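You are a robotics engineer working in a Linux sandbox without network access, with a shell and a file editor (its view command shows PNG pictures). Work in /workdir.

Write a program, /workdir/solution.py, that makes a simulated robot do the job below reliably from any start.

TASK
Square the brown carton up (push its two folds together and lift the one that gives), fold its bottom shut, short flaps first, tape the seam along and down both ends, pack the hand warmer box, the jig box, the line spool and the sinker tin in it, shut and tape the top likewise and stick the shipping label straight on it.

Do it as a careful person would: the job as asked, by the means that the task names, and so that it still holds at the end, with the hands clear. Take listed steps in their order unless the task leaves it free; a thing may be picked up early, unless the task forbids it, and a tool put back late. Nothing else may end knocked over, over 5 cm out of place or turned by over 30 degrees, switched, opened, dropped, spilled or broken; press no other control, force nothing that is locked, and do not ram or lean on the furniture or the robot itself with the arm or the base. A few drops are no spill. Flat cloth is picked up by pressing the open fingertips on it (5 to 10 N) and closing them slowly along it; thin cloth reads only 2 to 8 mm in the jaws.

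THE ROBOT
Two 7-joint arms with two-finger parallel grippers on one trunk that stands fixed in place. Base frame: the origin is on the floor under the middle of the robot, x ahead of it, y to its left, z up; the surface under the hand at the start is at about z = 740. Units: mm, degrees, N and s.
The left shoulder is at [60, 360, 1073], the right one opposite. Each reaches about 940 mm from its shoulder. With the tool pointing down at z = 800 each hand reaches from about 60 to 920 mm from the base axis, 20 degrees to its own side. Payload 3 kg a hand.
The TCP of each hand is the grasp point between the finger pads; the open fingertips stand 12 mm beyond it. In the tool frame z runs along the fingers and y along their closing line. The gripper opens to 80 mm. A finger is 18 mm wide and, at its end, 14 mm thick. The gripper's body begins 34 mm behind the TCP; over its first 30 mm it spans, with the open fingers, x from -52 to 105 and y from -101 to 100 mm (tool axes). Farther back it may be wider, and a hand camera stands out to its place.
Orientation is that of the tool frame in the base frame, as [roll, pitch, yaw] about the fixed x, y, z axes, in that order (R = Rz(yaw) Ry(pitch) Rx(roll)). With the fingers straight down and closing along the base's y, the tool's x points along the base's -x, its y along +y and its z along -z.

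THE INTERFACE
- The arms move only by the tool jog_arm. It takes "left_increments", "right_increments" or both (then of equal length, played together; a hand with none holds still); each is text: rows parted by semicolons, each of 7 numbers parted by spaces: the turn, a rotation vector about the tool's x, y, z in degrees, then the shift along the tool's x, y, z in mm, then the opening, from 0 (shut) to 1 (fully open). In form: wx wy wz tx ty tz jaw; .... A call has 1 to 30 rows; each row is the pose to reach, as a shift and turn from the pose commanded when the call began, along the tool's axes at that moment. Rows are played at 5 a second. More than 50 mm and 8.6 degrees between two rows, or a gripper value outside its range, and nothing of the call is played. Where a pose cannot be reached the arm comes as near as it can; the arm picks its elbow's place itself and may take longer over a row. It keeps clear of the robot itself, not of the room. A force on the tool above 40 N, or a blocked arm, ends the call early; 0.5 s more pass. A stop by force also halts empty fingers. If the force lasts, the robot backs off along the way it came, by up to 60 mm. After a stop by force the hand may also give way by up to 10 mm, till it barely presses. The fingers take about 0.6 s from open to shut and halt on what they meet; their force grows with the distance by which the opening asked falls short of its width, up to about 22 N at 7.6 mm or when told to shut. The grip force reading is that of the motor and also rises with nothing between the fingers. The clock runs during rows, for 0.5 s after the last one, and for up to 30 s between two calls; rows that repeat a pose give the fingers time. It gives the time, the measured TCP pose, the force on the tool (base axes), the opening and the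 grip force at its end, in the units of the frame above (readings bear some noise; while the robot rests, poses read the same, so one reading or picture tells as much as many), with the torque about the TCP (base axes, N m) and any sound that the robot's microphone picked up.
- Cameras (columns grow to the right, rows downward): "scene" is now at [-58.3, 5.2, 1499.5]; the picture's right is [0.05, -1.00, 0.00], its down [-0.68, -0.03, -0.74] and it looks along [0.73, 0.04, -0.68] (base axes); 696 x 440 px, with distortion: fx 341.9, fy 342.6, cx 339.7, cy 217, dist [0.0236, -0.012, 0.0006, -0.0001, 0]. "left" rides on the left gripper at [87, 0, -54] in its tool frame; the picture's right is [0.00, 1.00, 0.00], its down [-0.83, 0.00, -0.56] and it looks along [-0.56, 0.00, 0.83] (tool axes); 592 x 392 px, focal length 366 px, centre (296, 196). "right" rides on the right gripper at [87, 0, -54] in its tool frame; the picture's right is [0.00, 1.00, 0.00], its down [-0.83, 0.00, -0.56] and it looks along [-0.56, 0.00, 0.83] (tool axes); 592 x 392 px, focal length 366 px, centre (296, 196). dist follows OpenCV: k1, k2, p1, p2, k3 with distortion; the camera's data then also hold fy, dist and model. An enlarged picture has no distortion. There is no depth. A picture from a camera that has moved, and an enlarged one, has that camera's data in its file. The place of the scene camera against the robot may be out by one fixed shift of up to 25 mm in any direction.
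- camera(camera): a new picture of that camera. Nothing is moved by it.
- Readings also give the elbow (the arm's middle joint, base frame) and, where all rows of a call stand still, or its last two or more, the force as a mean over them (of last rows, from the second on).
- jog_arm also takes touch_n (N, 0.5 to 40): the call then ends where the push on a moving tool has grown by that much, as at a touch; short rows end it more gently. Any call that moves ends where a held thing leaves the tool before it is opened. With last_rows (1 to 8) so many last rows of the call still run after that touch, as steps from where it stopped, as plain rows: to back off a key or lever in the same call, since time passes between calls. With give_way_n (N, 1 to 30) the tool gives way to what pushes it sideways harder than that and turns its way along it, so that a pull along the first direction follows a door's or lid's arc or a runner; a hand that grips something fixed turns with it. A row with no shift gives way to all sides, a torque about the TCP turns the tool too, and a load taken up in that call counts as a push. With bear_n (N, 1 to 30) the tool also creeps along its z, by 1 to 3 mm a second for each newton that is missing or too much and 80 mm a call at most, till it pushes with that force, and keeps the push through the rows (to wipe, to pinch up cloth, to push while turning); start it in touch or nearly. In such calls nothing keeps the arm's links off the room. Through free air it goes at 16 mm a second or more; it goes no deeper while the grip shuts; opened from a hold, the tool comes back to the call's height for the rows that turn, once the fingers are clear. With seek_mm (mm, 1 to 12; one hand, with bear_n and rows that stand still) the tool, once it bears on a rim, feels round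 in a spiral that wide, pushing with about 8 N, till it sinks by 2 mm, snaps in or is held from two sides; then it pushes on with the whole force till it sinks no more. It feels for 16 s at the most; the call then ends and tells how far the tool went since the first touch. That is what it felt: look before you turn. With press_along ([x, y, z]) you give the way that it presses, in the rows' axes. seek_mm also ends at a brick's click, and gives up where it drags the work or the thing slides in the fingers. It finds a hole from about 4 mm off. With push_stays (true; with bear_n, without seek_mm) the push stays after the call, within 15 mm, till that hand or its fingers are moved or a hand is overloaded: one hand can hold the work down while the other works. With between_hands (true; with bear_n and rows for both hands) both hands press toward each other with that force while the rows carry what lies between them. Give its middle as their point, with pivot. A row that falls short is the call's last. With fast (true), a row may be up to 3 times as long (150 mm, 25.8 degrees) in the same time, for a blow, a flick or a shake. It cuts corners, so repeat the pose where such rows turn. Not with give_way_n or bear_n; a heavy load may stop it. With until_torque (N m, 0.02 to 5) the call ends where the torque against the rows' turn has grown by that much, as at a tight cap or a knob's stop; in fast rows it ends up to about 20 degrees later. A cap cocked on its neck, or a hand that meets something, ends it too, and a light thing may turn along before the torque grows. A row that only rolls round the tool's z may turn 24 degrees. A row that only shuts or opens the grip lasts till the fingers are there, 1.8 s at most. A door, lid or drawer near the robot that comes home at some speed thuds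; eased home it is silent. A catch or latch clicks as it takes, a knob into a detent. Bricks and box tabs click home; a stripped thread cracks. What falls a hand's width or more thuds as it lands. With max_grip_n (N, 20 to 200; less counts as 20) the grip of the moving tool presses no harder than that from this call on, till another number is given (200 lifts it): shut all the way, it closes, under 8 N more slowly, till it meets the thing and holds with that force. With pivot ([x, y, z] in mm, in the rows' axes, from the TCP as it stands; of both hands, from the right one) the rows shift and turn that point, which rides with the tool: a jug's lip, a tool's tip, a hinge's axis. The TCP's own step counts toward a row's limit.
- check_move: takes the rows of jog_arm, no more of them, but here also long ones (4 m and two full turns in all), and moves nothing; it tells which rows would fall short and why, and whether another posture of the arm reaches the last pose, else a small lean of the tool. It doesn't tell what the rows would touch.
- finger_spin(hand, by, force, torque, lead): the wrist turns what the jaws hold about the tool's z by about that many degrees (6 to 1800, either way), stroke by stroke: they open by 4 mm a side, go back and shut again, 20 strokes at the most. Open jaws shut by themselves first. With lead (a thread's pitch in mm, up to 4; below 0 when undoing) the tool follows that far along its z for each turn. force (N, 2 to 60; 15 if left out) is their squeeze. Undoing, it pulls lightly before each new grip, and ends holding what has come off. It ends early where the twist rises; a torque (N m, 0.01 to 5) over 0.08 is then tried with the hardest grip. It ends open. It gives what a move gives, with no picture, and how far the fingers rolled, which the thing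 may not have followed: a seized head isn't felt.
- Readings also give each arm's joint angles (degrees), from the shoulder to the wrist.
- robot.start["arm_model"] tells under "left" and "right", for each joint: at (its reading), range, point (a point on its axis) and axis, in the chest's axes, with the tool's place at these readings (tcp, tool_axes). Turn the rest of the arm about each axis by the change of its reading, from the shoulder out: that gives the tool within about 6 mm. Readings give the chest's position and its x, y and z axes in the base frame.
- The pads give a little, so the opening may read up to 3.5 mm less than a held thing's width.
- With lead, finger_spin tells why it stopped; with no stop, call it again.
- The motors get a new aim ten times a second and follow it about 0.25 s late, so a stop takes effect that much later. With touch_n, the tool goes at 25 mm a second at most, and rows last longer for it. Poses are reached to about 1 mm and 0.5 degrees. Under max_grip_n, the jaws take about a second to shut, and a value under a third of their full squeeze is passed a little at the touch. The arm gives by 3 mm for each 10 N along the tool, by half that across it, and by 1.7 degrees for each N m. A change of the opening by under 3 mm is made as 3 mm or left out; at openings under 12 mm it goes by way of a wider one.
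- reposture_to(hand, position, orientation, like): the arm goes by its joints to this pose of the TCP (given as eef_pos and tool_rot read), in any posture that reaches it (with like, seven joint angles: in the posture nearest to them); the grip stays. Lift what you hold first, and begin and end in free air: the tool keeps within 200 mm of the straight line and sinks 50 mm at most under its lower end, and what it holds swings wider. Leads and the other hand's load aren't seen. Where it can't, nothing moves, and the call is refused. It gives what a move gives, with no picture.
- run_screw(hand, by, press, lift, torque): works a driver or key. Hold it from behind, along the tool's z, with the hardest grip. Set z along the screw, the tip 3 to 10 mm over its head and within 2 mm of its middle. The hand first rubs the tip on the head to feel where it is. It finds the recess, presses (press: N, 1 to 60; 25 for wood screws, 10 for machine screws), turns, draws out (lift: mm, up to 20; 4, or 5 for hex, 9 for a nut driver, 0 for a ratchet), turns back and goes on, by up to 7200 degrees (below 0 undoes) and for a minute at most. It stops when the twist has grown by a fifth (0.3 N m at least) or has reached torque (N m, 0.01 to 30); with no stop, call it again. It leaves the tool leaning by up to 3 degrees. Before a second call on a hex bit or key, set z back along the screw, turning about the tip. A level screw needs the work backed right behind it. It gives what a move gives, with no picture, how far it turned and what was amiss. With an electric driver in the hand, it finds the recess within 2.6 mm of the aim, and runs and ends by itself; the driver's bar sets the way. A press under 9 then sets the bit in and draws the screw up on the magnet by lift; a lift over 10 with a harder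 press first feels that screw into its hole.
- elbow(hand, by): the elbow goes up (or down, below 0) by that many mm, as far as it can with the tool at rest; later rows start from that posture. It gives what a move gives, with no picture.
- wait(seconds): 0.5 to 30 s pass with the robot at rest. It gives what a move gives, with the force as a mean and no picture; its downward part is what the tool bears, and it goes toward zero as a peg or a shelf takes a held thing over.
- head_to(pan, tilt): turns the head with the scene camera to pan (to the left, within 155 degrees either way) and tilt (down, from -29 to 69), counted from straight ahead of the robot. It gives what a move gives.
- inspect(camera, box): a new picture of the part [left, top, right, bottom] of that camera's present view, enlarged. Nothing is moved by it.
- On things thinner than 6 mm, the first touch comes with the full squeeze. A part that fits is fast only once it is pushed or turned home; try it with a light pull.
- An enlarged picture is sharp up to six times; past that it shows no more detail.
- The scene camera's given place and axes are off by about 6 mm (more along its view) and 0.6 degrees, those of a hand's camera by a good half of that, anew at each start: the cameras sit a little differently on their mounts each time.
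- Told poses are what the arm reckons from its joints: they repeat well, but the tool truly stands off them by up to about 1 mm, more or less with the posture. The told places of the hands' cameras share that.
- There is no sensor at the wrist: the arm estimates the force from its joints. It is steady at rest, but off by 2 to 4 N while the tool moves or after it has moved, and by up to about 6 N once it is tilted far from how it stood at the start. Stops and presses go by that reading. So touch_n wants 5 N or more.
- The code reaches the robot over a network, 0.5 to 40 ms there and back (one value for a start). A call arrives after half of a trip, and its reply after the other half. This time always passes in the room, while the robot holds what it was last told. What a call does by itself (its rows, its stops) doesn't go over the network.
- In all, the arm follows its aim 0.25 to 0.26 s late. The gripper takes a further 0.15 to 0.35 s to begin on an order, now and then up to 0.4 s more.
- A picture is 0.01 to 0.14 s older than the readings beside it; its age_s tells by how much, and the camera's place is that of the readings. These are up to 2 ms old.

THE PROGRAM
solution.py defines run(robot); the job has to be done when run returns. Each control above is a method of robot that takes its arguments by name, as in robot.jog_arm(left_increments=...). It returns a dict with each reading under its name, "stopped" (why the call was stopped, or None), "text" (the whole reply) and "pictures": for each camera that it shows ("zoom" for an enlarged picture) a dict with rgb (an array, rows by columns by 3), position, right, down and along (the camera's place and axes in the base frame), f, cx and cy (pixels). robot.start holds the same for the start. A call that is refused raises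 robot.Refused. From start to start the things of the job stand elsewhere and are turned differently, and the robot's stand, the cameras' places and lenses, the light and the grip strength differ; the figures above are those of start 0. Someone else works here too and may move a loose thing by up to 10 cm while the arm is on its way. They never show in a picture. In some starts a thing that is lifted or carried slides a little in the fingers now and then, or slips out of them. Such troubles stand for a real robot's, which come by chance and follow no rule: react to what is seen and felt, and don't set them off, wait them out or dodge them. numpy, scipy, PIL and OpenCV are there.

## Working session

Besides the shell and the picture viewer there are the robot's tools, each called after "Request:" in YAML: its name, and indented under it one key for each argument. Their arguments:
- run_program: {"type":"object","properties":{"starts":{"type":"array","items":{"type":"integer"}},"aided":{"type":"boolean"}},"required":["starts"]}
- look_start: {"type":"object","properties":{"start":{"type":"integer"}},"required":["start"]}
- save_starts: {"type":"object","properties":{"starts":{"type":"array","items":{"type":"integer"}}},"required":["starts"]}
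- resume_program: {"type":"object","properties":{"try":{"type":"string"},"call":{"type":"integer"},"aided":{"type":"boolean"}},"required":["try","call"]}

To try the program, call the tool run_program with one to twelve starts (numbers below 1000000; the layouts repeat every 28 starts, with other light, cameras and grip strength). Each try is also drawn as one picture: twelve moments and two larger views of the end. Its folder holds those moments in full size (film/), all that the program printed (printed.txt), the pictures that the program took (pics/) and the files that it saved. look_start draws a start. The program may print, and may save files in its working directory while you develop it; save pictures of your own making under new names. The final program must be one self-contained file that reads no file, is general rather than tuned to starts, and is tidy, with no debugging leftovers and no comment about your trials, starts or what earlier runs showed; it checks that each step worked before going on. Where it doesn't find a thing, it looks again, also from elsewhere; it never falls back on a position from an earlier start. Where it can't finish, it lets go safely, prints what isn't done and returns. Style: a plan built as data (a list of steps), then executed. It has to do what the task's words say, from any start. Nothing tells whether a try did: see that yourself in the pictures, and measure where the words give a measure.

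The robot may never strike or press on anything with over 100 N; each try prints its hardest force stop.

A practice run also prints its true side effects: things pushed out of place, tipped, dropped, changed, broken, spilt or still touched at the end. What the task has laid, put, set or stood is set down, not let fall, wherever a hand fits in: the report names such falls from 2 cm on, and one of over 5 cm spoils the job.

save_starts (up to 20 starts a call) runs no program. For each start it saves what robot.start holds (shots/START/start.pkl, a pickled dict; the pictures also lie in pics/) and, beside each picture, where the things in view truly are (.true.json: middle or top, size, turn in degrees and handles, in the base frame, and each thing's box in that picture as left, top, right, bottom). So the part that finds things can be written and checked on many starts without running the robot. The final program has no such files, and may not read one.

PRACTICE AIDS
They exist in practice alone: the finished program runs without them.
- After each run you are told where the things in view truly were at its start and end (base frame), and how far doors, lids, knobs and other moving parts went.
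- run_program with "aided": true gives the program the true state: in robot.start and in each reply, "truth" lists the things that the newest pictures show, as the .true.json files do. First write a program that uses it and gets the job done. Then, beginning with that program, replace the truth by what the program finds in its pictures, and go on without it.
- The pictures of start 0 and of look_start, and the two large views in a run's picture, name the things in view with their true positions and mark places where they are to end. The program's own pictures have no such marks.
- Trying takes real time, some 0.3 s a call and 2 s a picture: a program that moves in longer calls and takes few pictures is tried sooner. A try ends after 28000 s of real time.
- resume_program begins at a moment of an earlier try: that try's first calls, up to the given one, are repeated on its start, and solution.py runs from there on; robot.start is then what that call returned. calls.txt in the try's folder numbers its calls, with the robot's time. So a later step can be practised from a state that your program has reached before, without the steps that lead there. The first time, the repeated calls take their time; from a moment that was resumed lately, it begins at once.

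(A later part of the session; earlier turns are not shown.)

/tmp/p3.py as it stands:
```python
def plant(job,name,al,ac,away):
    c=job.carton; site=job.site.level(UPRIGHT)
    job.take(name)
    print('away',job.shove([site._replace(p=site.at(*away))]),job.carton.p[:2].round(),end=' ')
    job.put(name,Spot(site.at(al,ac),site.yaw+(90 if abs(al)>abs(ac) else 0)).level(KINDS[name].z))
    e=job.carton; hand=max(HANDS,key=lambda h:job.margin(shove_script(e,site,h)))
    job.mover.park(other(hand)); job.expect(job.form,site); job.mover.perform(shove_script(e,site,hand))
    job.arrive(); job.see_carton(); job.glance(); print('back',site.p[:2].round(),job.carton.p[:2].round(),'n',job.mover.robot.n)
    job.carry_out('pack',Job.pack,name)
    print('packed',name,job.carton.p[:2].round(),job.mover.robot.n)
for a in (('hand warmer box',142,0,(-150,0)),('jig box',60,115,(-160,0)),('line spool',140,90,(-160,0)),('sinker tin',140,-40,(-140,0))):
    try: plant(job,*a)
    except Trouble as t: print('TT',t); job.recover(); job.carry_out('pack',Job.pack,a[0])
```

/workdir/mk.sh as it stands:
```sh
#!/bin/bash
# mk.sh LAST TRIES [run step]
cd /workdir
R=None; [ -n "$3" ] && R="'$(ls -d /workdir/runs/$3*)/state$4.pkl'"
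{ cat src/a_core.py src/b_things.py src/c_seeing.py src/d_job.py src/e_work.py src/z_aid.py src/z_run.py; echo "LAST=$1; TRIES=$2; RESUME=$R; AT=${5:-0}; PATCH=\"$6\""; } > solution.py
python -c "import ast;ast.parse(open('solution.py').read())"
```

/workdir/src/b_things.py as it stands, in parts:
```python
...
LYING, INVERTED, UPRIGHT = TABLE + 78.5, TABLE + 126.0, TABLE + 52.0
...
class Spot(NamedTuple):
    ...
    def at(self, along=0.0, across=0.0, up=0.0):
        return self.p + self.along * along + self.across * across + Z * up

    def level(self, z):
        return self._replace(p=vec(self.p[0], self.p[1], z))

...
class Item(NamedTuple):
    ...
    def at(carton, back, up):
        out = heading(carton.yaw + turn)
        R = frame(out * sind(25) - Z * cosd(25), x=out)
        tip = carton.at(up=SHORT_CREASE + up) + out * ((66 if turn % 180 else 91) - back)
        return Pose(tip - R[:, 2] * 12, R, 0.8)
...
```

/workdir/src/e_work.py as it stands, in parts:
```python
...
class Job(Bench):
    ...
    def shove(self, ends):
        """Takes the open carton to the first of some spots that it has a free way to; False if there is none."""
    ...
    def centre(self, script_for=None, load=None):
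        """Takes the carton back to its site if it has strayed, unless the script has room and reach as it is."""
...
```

Request:
resume_program:
  try: "097_start123"
  call: 362

```text
start 123: the program ran to its end; ended at 1754 s after 668 calls; force stops 0; side effects: jig box was let fall 2 cm into its place; sinker tin was let fall 2 cm into its place; picture: runs/104_start123/film.png
truly, at the start (base frame, mm): brown carton middle [700.0, -275.0, 742.0], turned -90.0 degrees; hand warmer box middle [611.0, 72.0, 757.0], turned 1.0 degrees; brown carton inside top [655.0, -275.0, 818.0], turned -90.0 degrees; jig box middle [726.0, -76.0, 753.0], turned 175.0 degrees; line spool middle [584.0, -88.0, 752.0], turned 121.0 degrees; sinker tin middle [700.0, 13.0, 754.0], turned -162.0 degrees; shipping label middle [831.0, 5.0, 815.0], turned -95.0 degrees; brown carton left bottom flap middle [615.0, -250.0, 748.0], turned to 0.0 degrees (shut 90.0, open 0.0); brown carton front bottom flap middle [611.0, -275.0, 742.0], turned to 0.0 degrees (shut 90.0, open 0.0); brown carton back bottom flap middle [611.0, -425.0, 751.0], turned to 0.0 degrees (shut 90.0, open 0.0); brown carton left wall middle [700.0, -250.0, 748.0], turned to 2.0 degrees (shut 90.0, open 0.0); brown carton back wall middle [700.0, -425.0, 751.0], turned to 178.0 degrees (shut 90.0, open 0.0)
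truly, at the end (base frame, mm): brown carton middle [762.0, -146.0, 792.0], turned -70.0 degrees; shipping label middle [716.0, -160.0, 845.0], turned -161.0 degrees
truly, parts that move: brown carton left bottom flap turns from 90 (shut) to 0 (open) degrees: 0 at the start, 0 to 89.8 on the way, 89.7 at the end; brown carton front bottom flap turns from 90 (shut) to 0 (open) degrees: 0 at the start, 0 to 90.1 on the way, 90 at the end; brown carton back bottom flap turns from 90 (shut) to 0 (open) degrees: 0 at the start, 0 to 90 on the way, 90 at the end; brown carton left wall turns from 90 (shut) to 0 (open) degrees: 2 at the start, 2 to 89.6 on the way, 89.5 at the end; brown carton back wall turns from 90 (shut) to 0 (open) degrees: 178 at the start, 90.4 to 178 on the way, 90.5 at the end; brown carton left top flap turns from 90 (shut) to 0 (open) degrees: -46.5 at the start, -46.5 to 138.6 on the way, 89.9 at the end; brown carton front top flap turns from 90 (shut) to 0 (open) degrees: -50.5 at the start, -56.8 to 90.3 on the way, 90.2 at the end; brown carton back top flap turns from 90 (shut) to 0 (open) degrees: -50.8 at the start, -52.9 to 90.3 on the way, 90 at the end
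shove 47 (array([636., -53.]), array([ 706., -190.]), 'right')
away True [ 706. -191.] back [630. -60.] [629. -58.] n 427
shove 47 (array([629., -58.]), array([ 694., -171.]), 'right')
shove 44 (array([ 695., -173.]), array([630., -60.]), 'right')
packed hand warmer box [628. -57.] 493
shove 46 (array([628., -57.]), array([ 711., -198.]), 'right')
away True [ 711. -200.] back [630. -60.] [629. -56.] n 545
shove 45 (array([629., -56.]), array([ 715., -203.]), 'right')
shove 43 (array([ 717., -206.]), array([632., -59.]), 'right')
packed jig box [629. -54.] 608
shove 46 (array([629., -54.]), array([ 711., -198.]), 'right')
away True [ 702. -183.] back [630. -60.] [632. -62.] n 662
shove 45 (array([632., -62.]), array([ 698., -175.]), 'right')
shove 43 (array([ 696., -171.]), array([631., -60.]), 'right')
packed line spool [640. -66.] 727
shove 47 (array([640., -66.]), array([ 700., -181.]), 'right')
away True [ 691. -162.] back [630. -60.] [638. -74.] n 779
shove 46 (array([638., -74.]), array([ 704., -186.]), 'right')
shove 43 (array([ 695., -168.]), array([632., -59.]), 'right')
packed sinker tin [636. -66.] 844
11@844; 12@844; 13@844; 14@844; 15@844; 16@863; drift 1 1.0 -1.9 -0.2 -0.2 -0.6 -0.2 0.1 -7.5 -0.1 cccoff -1/47 -1/47 17@880 snap; label [ 6.2 -1.5 -1.   5.9] 0.69 0.0 stuck (array([-1.9,  2.8]), np.float64(-0.2)) 18@959; 19@1029;
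```

```bash
cd /workdir && cat > /tmp/p4.py <<'E'
site=job.site.level(UPRIGHT)
for d in ((-130,0),(-130,70),(-130,-10),(-130,50)):
    c=job.carton; t=site.at(*d)
    print(job.shove([site._replace(p=t)]),job.carton.p[:2].round(),round(job.carton.yaw),job.flaps.round())
job.centre(); print('centred',job.carton.p[:2].round(),round(job.carton.yaw),job.flaps.round())
E
./mk.sh 0 8 097_start123 11 0 "exec(open('/tmp/p4.py').read(),globals(),locals())"
```

```text
(no output)
```

Request:
resume_program:
  try: "097_start123"
  call: 362

```text
start 123: the program ran to its end; ended at 705 s after 54 calls; force stops 0; side effects: none; picture: runs/105_start123/film.png
truly, at the start (base frame, mm): brown carton middle [700.0, -275.0, 742.0], turned -90.0 degrees; hand warmer box middle [611.0, 72.0, 757.0], turned 1.0 degrees; brown carton inside top [655.0, -275.0, 818.0], turned -90.0 degrees; jig box middle [726.0, -76.0, 753.0], turned 175.0 degrees; line spool middle [584.0, -88.0, 752.0], turned 121.0 degrees; sinker tin middle [700.0, 13.0, 754.0], turned -162.0 degrees; shipping label middle [831.0, 5.0, 815.0], turned -95.0 degrees; brown carton left bottom flap middle [615.0, -250.0, 748.0], turned to 0.0 degrees (shut 90.0, open 0.0); brown carton front bottom flap middle [611.0, -275.0, 742.0], turned to 0.0 degrees (shut 90.0, open 0.0); brown carton back bottom flap middle [611.0, -425.0, 751.0], turned to 0.0 degrees (shut 90.0, open 0.0); brown carton left wall middle [700.0, -250.0, 748.0], turned to 2.0 degrees (shut 90.0, open 0.0); brown carton back wall middle [700.0, -425.0, 751.0], turned to 178.0 degrees (shut 90.0, open 0.0)
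truly, at the end (base frame, mm): brown carton middle [685.0, -20.0, 792.0], turned -59.0 degrees; hand warmer box middle [567.0, 220.0, 757.0], turned -90.0 degrees; brown carton inside top [619.0, -59.0, 748.0], turned -59.0 degrees; jig box middle [836.0, 279.0, 753.0], turned -180.0 degrees; line spool middle [761.0, 181.0, 752.0], turned 117.0 degrees; sinker tin middle [685.0, 249.0, 754.0], turned -168.0 degrees; shipping label middle [831.0, 5.0, 815.0], turned -95.0 degrees
truly, parts that move: brown carton left bottom flap turns from 90 (shut) to 0 (open) degrees: 0 at the start, 0 to 89.8 on the way, 89.8 at the end; brown carton front bottom flap turns from 90 (shut) to 0 (open) degrees: 0 at the start, 0 to 90.1 on the way, 90.1 at the end; brown carton back bottom flap turns from 90 (shut) to 0 (open) degrees: 0 at the start, 0 to 90 on the way, 90 at the end; brown carton left wall turns from 90 (shut) to 0 (open) degrees: 2 at the start, 2 to 88.6 on the way, 88.6 at the end; brown carton back wall turns from 90 (shut) to 0 (open) degrees: 178 at the start, 91.4 to 178 on the way, 91.4 at the end; brown carton right top flap turns from 90 (shut) to 0 (open) degrees: -46.7 at the start, -46.7 to -46.5 on the way, -46.5 at the end; brown carton back top flap turns from 90 (shut) to 0 (open) degrees: -50.8 at the start, -51.3 to -50.7 on the way, -50.8 at the end; brown carton right wall turns from 90 (shut) to 0 (open) degrees: 88.6 at the start, 88.6 to 88.6 on the way, 88.6 at the end
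shove 47 (array([636., -53.]), array([ 695., -172.]), 'right')
True [ 697. -175.] 120 [-50. -47. -51. -46.]
shove -8 None
False [ 697. -175.] 120 [-50. -47. -51. -46.]
shove 37 (array([ 697., -175.]), array([ 687., -177.]), 'right')
True [ 690. -178.] 120 [-50. -47. -51. -46.]
shove -8 None
False [ 690. -178.] 120 [-50. -47. -51. -46.]
shove 43 (array([ 690., -178.]), array([623., -64.]), 'right')
centred [622. -60.] 121 [-50. -46. -52. -47.]
```

```bash
cd /workdir && cat > /tmp/p4.py <<'E'
site=job.site.level(UPRIGHT)
for d in ((0,55),(0,-30),(0,50)):
    c=job.carton; t=site.at(*d)
    print(job.shove([site._replace(p=t)]),job.carton.p[:2].round(),round(job.carton.yaw),job.flaps.round())
job.centre(); print('centred',job.carton.p[:2].round(),round(job.carton.yaw),job.flaps.round())
E
./mk.sh 0 8 097_start123 11 0 "exec(open('/tmp/p4.py').read(),globals(),locals())"
```

```text
(no output)
```

Request:
resume_program:
  try: "097_start123"
  call: 362

```text
start 123: the program ran to its end; ended at 683 s after 41 calls; force stops 0; side effects: none; picture: runs/106_start123/film.png
truly, at the start (base frame, mm): brown carton middle [700.0, -275.0, 742.0], turned -90.0 degrees; hand warmer box middle [611.0, 72.0, 757.0], turned 1.0 degrees; brown carton inside top [655.0, -275.0, 818.0], turned -90.0 degrees; jig box middle [726.0, -76.0, 753.0], turned 175.0 degrees; line spool middle [584.0, -88.0, 752.0], turned 121.0 degrees; sinker tin middle [700.0, 13.0, 754.0], turned -162.0 degrees; shipping label middle [831.0, 5.0, 815.0], turned -95.0 degrees; brown carton left bottom flap middle [615.0, -250.0, 748.0], turned to 0.0 degrees (shut 90.0, open 0.0); brown carton front bottom flap middle [611.0, -275.0, 742.0], turned to 0.0 degrees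 (shut 90.0, open 0.0); brown carton back bottom flap middle [611.0, -425.0, 751.0], turned to 0.0 degrees (shut 90.0, open 0.0); brown carton left wall middle [700.0, -250.0, 748.0], turned to 2.0 degrees (shut 90.0, open 0.0); brown carton back wall middle [700.0, -425.0, 751.0], turned to 178.0 degrees (shut 90.0, open 0.0)
truly, at the end (base frame, mm): brown carton middle [694.0, -18.0, 792.0], turned -60.0 degrees; hand warmer box middle [567.0, 220.0, 757.0], turned -90.0 degrees; brown carton inside top [628.0, -57.0, 748.0], turned -60.0 degrees; jig box middle [836.0, 279.0, 753.0], turned -180.0 degrees; line spool middle [761.0, 181.0, 752.0], turned 117.0 degrees; sinker tin middle [685.0, 249.0, 754.0], turned -168.0 degrees; shipping label middle [831.0, 5.0, 815.0], turned -95.0 degrees
truly, parts that move: brown carton left bottom flap turns from 90 (shut) to 0 (open) degrees: 0 at the start, 0 to 89.8 on the way, 89.8 at the end; brown carton front bottom flap turns from 90 (shut) to 0 (open) degrees: 0 at the start, 0 to 90.1 on the way, 90.1 at the end; brown carton back bottom flap turns from 90 (shut) to 0 (open) degrees: 0 at the start, 0 to 90 on the way, 90 at the end; brown carton left wall turns from 90 (shut) to 0 (open) degrees: 2 at the start, 2 to 88.6 on the way, 88.6 at the end; brown carton back wall turns from 90 (shut) to 0 (open) degrees: 178 at the start, 91.4 to 178 on the way, 91.4 at the end; brown carton left top flap turns from 90 (shut) to 0 (open) degrees: -46.5 at the start, -46.5 to -46.4 on the way, -46.4 at the end; brown carton front top flap turns from 90 (shut) to 0 (open) degrees: -50.5 at the start, -50.5 to -50.3 on the way, -50.3 at the end; brown carton back top flap turns from 90 (shut) to 0 (open) degrees: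 -50.8 at the start, -50.8 to -50.6 on the way, -50.6 at the end
shove -8 None
False [636. -53.] 115 [-49. -46. -52. -47.]
shove 30 (array([636., -53.]), array([604., -75.]), 'left')
True [604. -71.] 121 [-50. -46. -52. -47.]
shove -8 None
False [604. -71.] 121 [-50. -46. -52. -47.]
shove 47 (array([604., -71.]), array([628., -57.]), 'left')
centred [630. -58.] 121 [-50. -46. -52. -47.]
```

```bash
cd /workdir && cat fin.sh && ./fin.sh && wc solution.py && awk 'length>120' solution.py && grep -n "DEV" solution.py; python -m pyflakes solution.py 2>/dev/null; python -c "import ast;ast.parse(open('solution.py').read())"; ls dev
```

```text
#!/bin/bash
cd /workdir
cat src/a_core.py src/b_things.py src/c_seeing.py src/d_job.py src/e_work.py src/f_run.py | grep -v "^ *if DEV:" > solution.py
python -c "import ast;ast.parse(open('solution.py').read())"
  2741  15002 130573 solution.py
a1.py
a2.py
all28.py
b1.py
base.py
c1.py
c2.py
c3.py
c_full.py
col.py
crop.py
d1.py
d10.py
d2.py
d3.py
d4.py
d5.py
d6.py
d7.py
d8.py
d9.py
e1.py
e2.py
ed.py
ends.py
endwall.py
f1.py
fd.py
fd2.py
final_v1.py
final_v2.py
final_v3.py
final_v4.py
free.py
free2.py
g1.py
g2.py
g3.py
g4.py
g5.py
g6.py
job.py
k1.py
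k10.py
k11.py
k12.py
k13.py
k14.py
k2.py
k3.py
k4.py
k5.py
k6.py
k7.py
k8.py
k9.py
lab.py
lean.py
lean2.py
lg.sh
look1.py
look2.py
look3.py
map.py
mc28.py
mm.py
old
p0.py
pc.py
pk.py
pk2.py
pk3.py
pk4.py
roll2d.py
src_v2
st.py
sv.py
sw2.py
swing.py
```

```bash
cd /workdir && cat > dev/unused.py <<'E'
import ast,re,collections
s=open('solution.py').read()
t=ast.parse(s)
names=[]
for n in ast.walk(t):
    if isinstance(n,(ast.FunctionDef,ast.ClassDef)): names.append(n.name)
for n in t.body:
    if isinstance(n,ast.Assign):
        for tg in n.targets:
            for x in ast.walk(tg):
                if isinstance(x,ast.Name): names.append(x.id)
    if isinstance(n,(ast.Import,ast.ImportFrom)):
        for a in n.names: names.append((a.asname or a.name).split('.')[0])
for nm in sorted(set(names)):
    if len(re.findall(r'\b'+re.escape(nm)+r'\b',s))<2: print('unused',nm)
for f in ast.walk(t):
    if isinstance(f,ast.FunctionDef):
        st=set();ld=set()
        for x in ast.walk(f):
            if isinstance(x,ast.Name):
                (st if isinstance(x.ctx,ast.Store) else ld).add(x.id)
        for v in st-ld:
            if v!='_': print('local',f.name,v)
        for a in f.args.args:
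            if a.arg not in ld and a.arg!='self': print('arg',f.name,a.arg)
E
python dev/unused.py; grep -n -i -E "open\(|pickle|truth|start [0-9]|trial|earlier run|debug|TODO|imwrite|\.save\(" solution.py; diff <(cat dev/final_v4.py) solution.py
```

```text
unused run
2361:    def stands_open(self):
2392:        if not self.stands_open() or gap(self.carton) > 115:
2413:        elif self.stands_open():
1063a1064,1076
> def shove_script(start, end, hand):
>     """Takes the open carton along with both fingers, by the inside of the wall that faces the way."""
>     def at(carton, back, up):
>         out = heading(carton.yaw + turn)
>         R = frame(out * sind(25) - Z * cosd(25), x=out)
>         tip = carton.at(up=SHORT_CREASE + up) + out * ((66 if turn % 180 else 91) - back)
>         return Pose(tip - R[:, 2] * 12, R, 0.8)
>     turn = 90 * round((bearing(end.p - start.p) - start.yaw) / 90)
>     return [{hand: [at(start, 25, 110)]}, {hand: [at(start, 25, -20)], "step": 20, "touch": 12},
>             {hand: [at(start, 0, -20), at(end, 0, -20)], "step": 7},
>             {hand: [at(end, 25, -20), at(end, 25, 110)], "step": 15}]
> 
> 
1065c1078
<     """Takes a thing that stands on its edge by its top, leans it over that way and lets go."""
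---
>     """Takes a thing that stands on its edge by its top, leans it over that way and lets go with its foot down."""
1071,1073c1084
<     end = leaning(42, 3)
<     balls = placed(hand_balls(1.0), end.p, end.R)
<     end = end.raised(max(0, TABLE + 8 - (balls[:, 2] - balls[:, 3]).min()))
---
>     end, jaw = leaning(42, 2), min(1.0, (thickness + 24) / 80)
1076,1077c1087,1088
<             {hand: [end.opened(1.0)] * 4}, {hand: [end.opened(1.0).backed(50)], "step": 8},
<             {hand: [end.opened(1.0).backed(60).raised(90)]}]
---
>             {hand: [end.opened(jaw)] * 4}, {hand: [end.opened(jaw).backed(50)], "step": 8},
>             {hand: [end.opened(jaw).backed(60).raised(90)]}]
2198c2209
<         for _ in range(8):
---
>         for _ in range(10):
2204c2215,2219
<             if name in self.tipped and self.tipped[name].on_edge:
---
>             if name not in self.tipped and self.leeway(name, self.spots[name], rolls) >= 6 * (name in self.cramped):
>                 self.pick_up(name, rolls)
>             elif self.shove_off(name):
>                 self.cramped.discard(name)
>             elif name in self.tipped and self.tipped[name].on_edge:
2206,2207d2220
<             elif name in self.tipped or self.leeway(name, self.spots[name], rolls) < 6 * (name in self.cramped):
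<                 self.rearrange(name)
2209c2222
<                 self.pick_up(name, rolls)
---
>                 self.rearrange(name)
2347a2361,2397
>     def stands_open(self):
>         return self.form.z == UPRIGHT and self.flaps.max() < -20
> 
>     def shove(self, ends):
>         """Takes the open carton to the first of some spots that it has a free way to; False if there is none."""
>         def assess(option):
>             if not self.held[option[1]]:
>                 script = shove_script(self.carton, *option)
>                 return min(self.margin(script), gap_to(sweep(script), boxes))
> 
>         def is_open_to(end):
>             return (self.on_table(end.p) > 80 and gap_to(carried(self.carton, end, carton_box), boxes) > gap
>                     and gap_to(footprint(carton_box(end, spread=50)), self.mover.obstacles[LEAFLET]) > 0)
> 
>         boxes = self.mover.boxes(ignore=(CARTON,))
>         gap = min(gap_to(footprint(carton_box(self.carton)), boxes) - 1, 10)
>         margin, option = self.first_fit(itertools.product(filter(is_open_to, ends), HANDS), assess, 3, 12)
>         if margin < -3:
>             return False
>         end, hand = option
>         self.mover.park(other(hand))
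>         self.mover.perform(self.ready(lambda carton: shove_script(carton, end, hand), spot=end), True)
>         self.arrive()
>         self.see_carton()
>         return True
> 
>     def shove_off(self, name):
>         """Takes the open carton away from a thing that lies by its flaps; False if it isn't moved."""
>         def gap(spot):
>             return min(carton_box(spot).distance(self.spots[name].p), 150)
> 
>         if not self.stands_open() or gap(self.carton) > 115:
>             return False
>         ends = [self.carton._replace(p=self.carton.p + heading(self.carton.yaw + turn) * length)
>                 for length in (50, 90, 130, 170) for turn in range(0, 360, 90)]
>         return self.shove(sorted((end for end in ends if gap(end) > gap(self.carton) + 20), key=gap, reverse=True))
> 
2362a2413,2417
>         elif self.stands_open():
>             for way in (site.along, site.across, site.along):
>                 shift = (site.p - self.carton.p) @ way
>                 if abs(shift) > 20:
>                     self.shove([site._replace(p=self.carton.p + way * shift)])
2483c2538,2542
<         view = self.look_from("left", self.carton.p, self.carton.yaw - 90, 330, (12, 20))
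---
>         outlook = self.carton.p, self.carton.yaw - 90, 330, (12, 20)
>         try:
>             view = self.look_from("left", *outlook)
>         except NoWay:
>             view = self.look_from("right", *outlook)
2493a2553
>         self.centre(lambda carton: packing_script(carton, item))
```

```bash
cd /workdir && cp solution.py dev/final_v5.py
```

```text
(no output)
```

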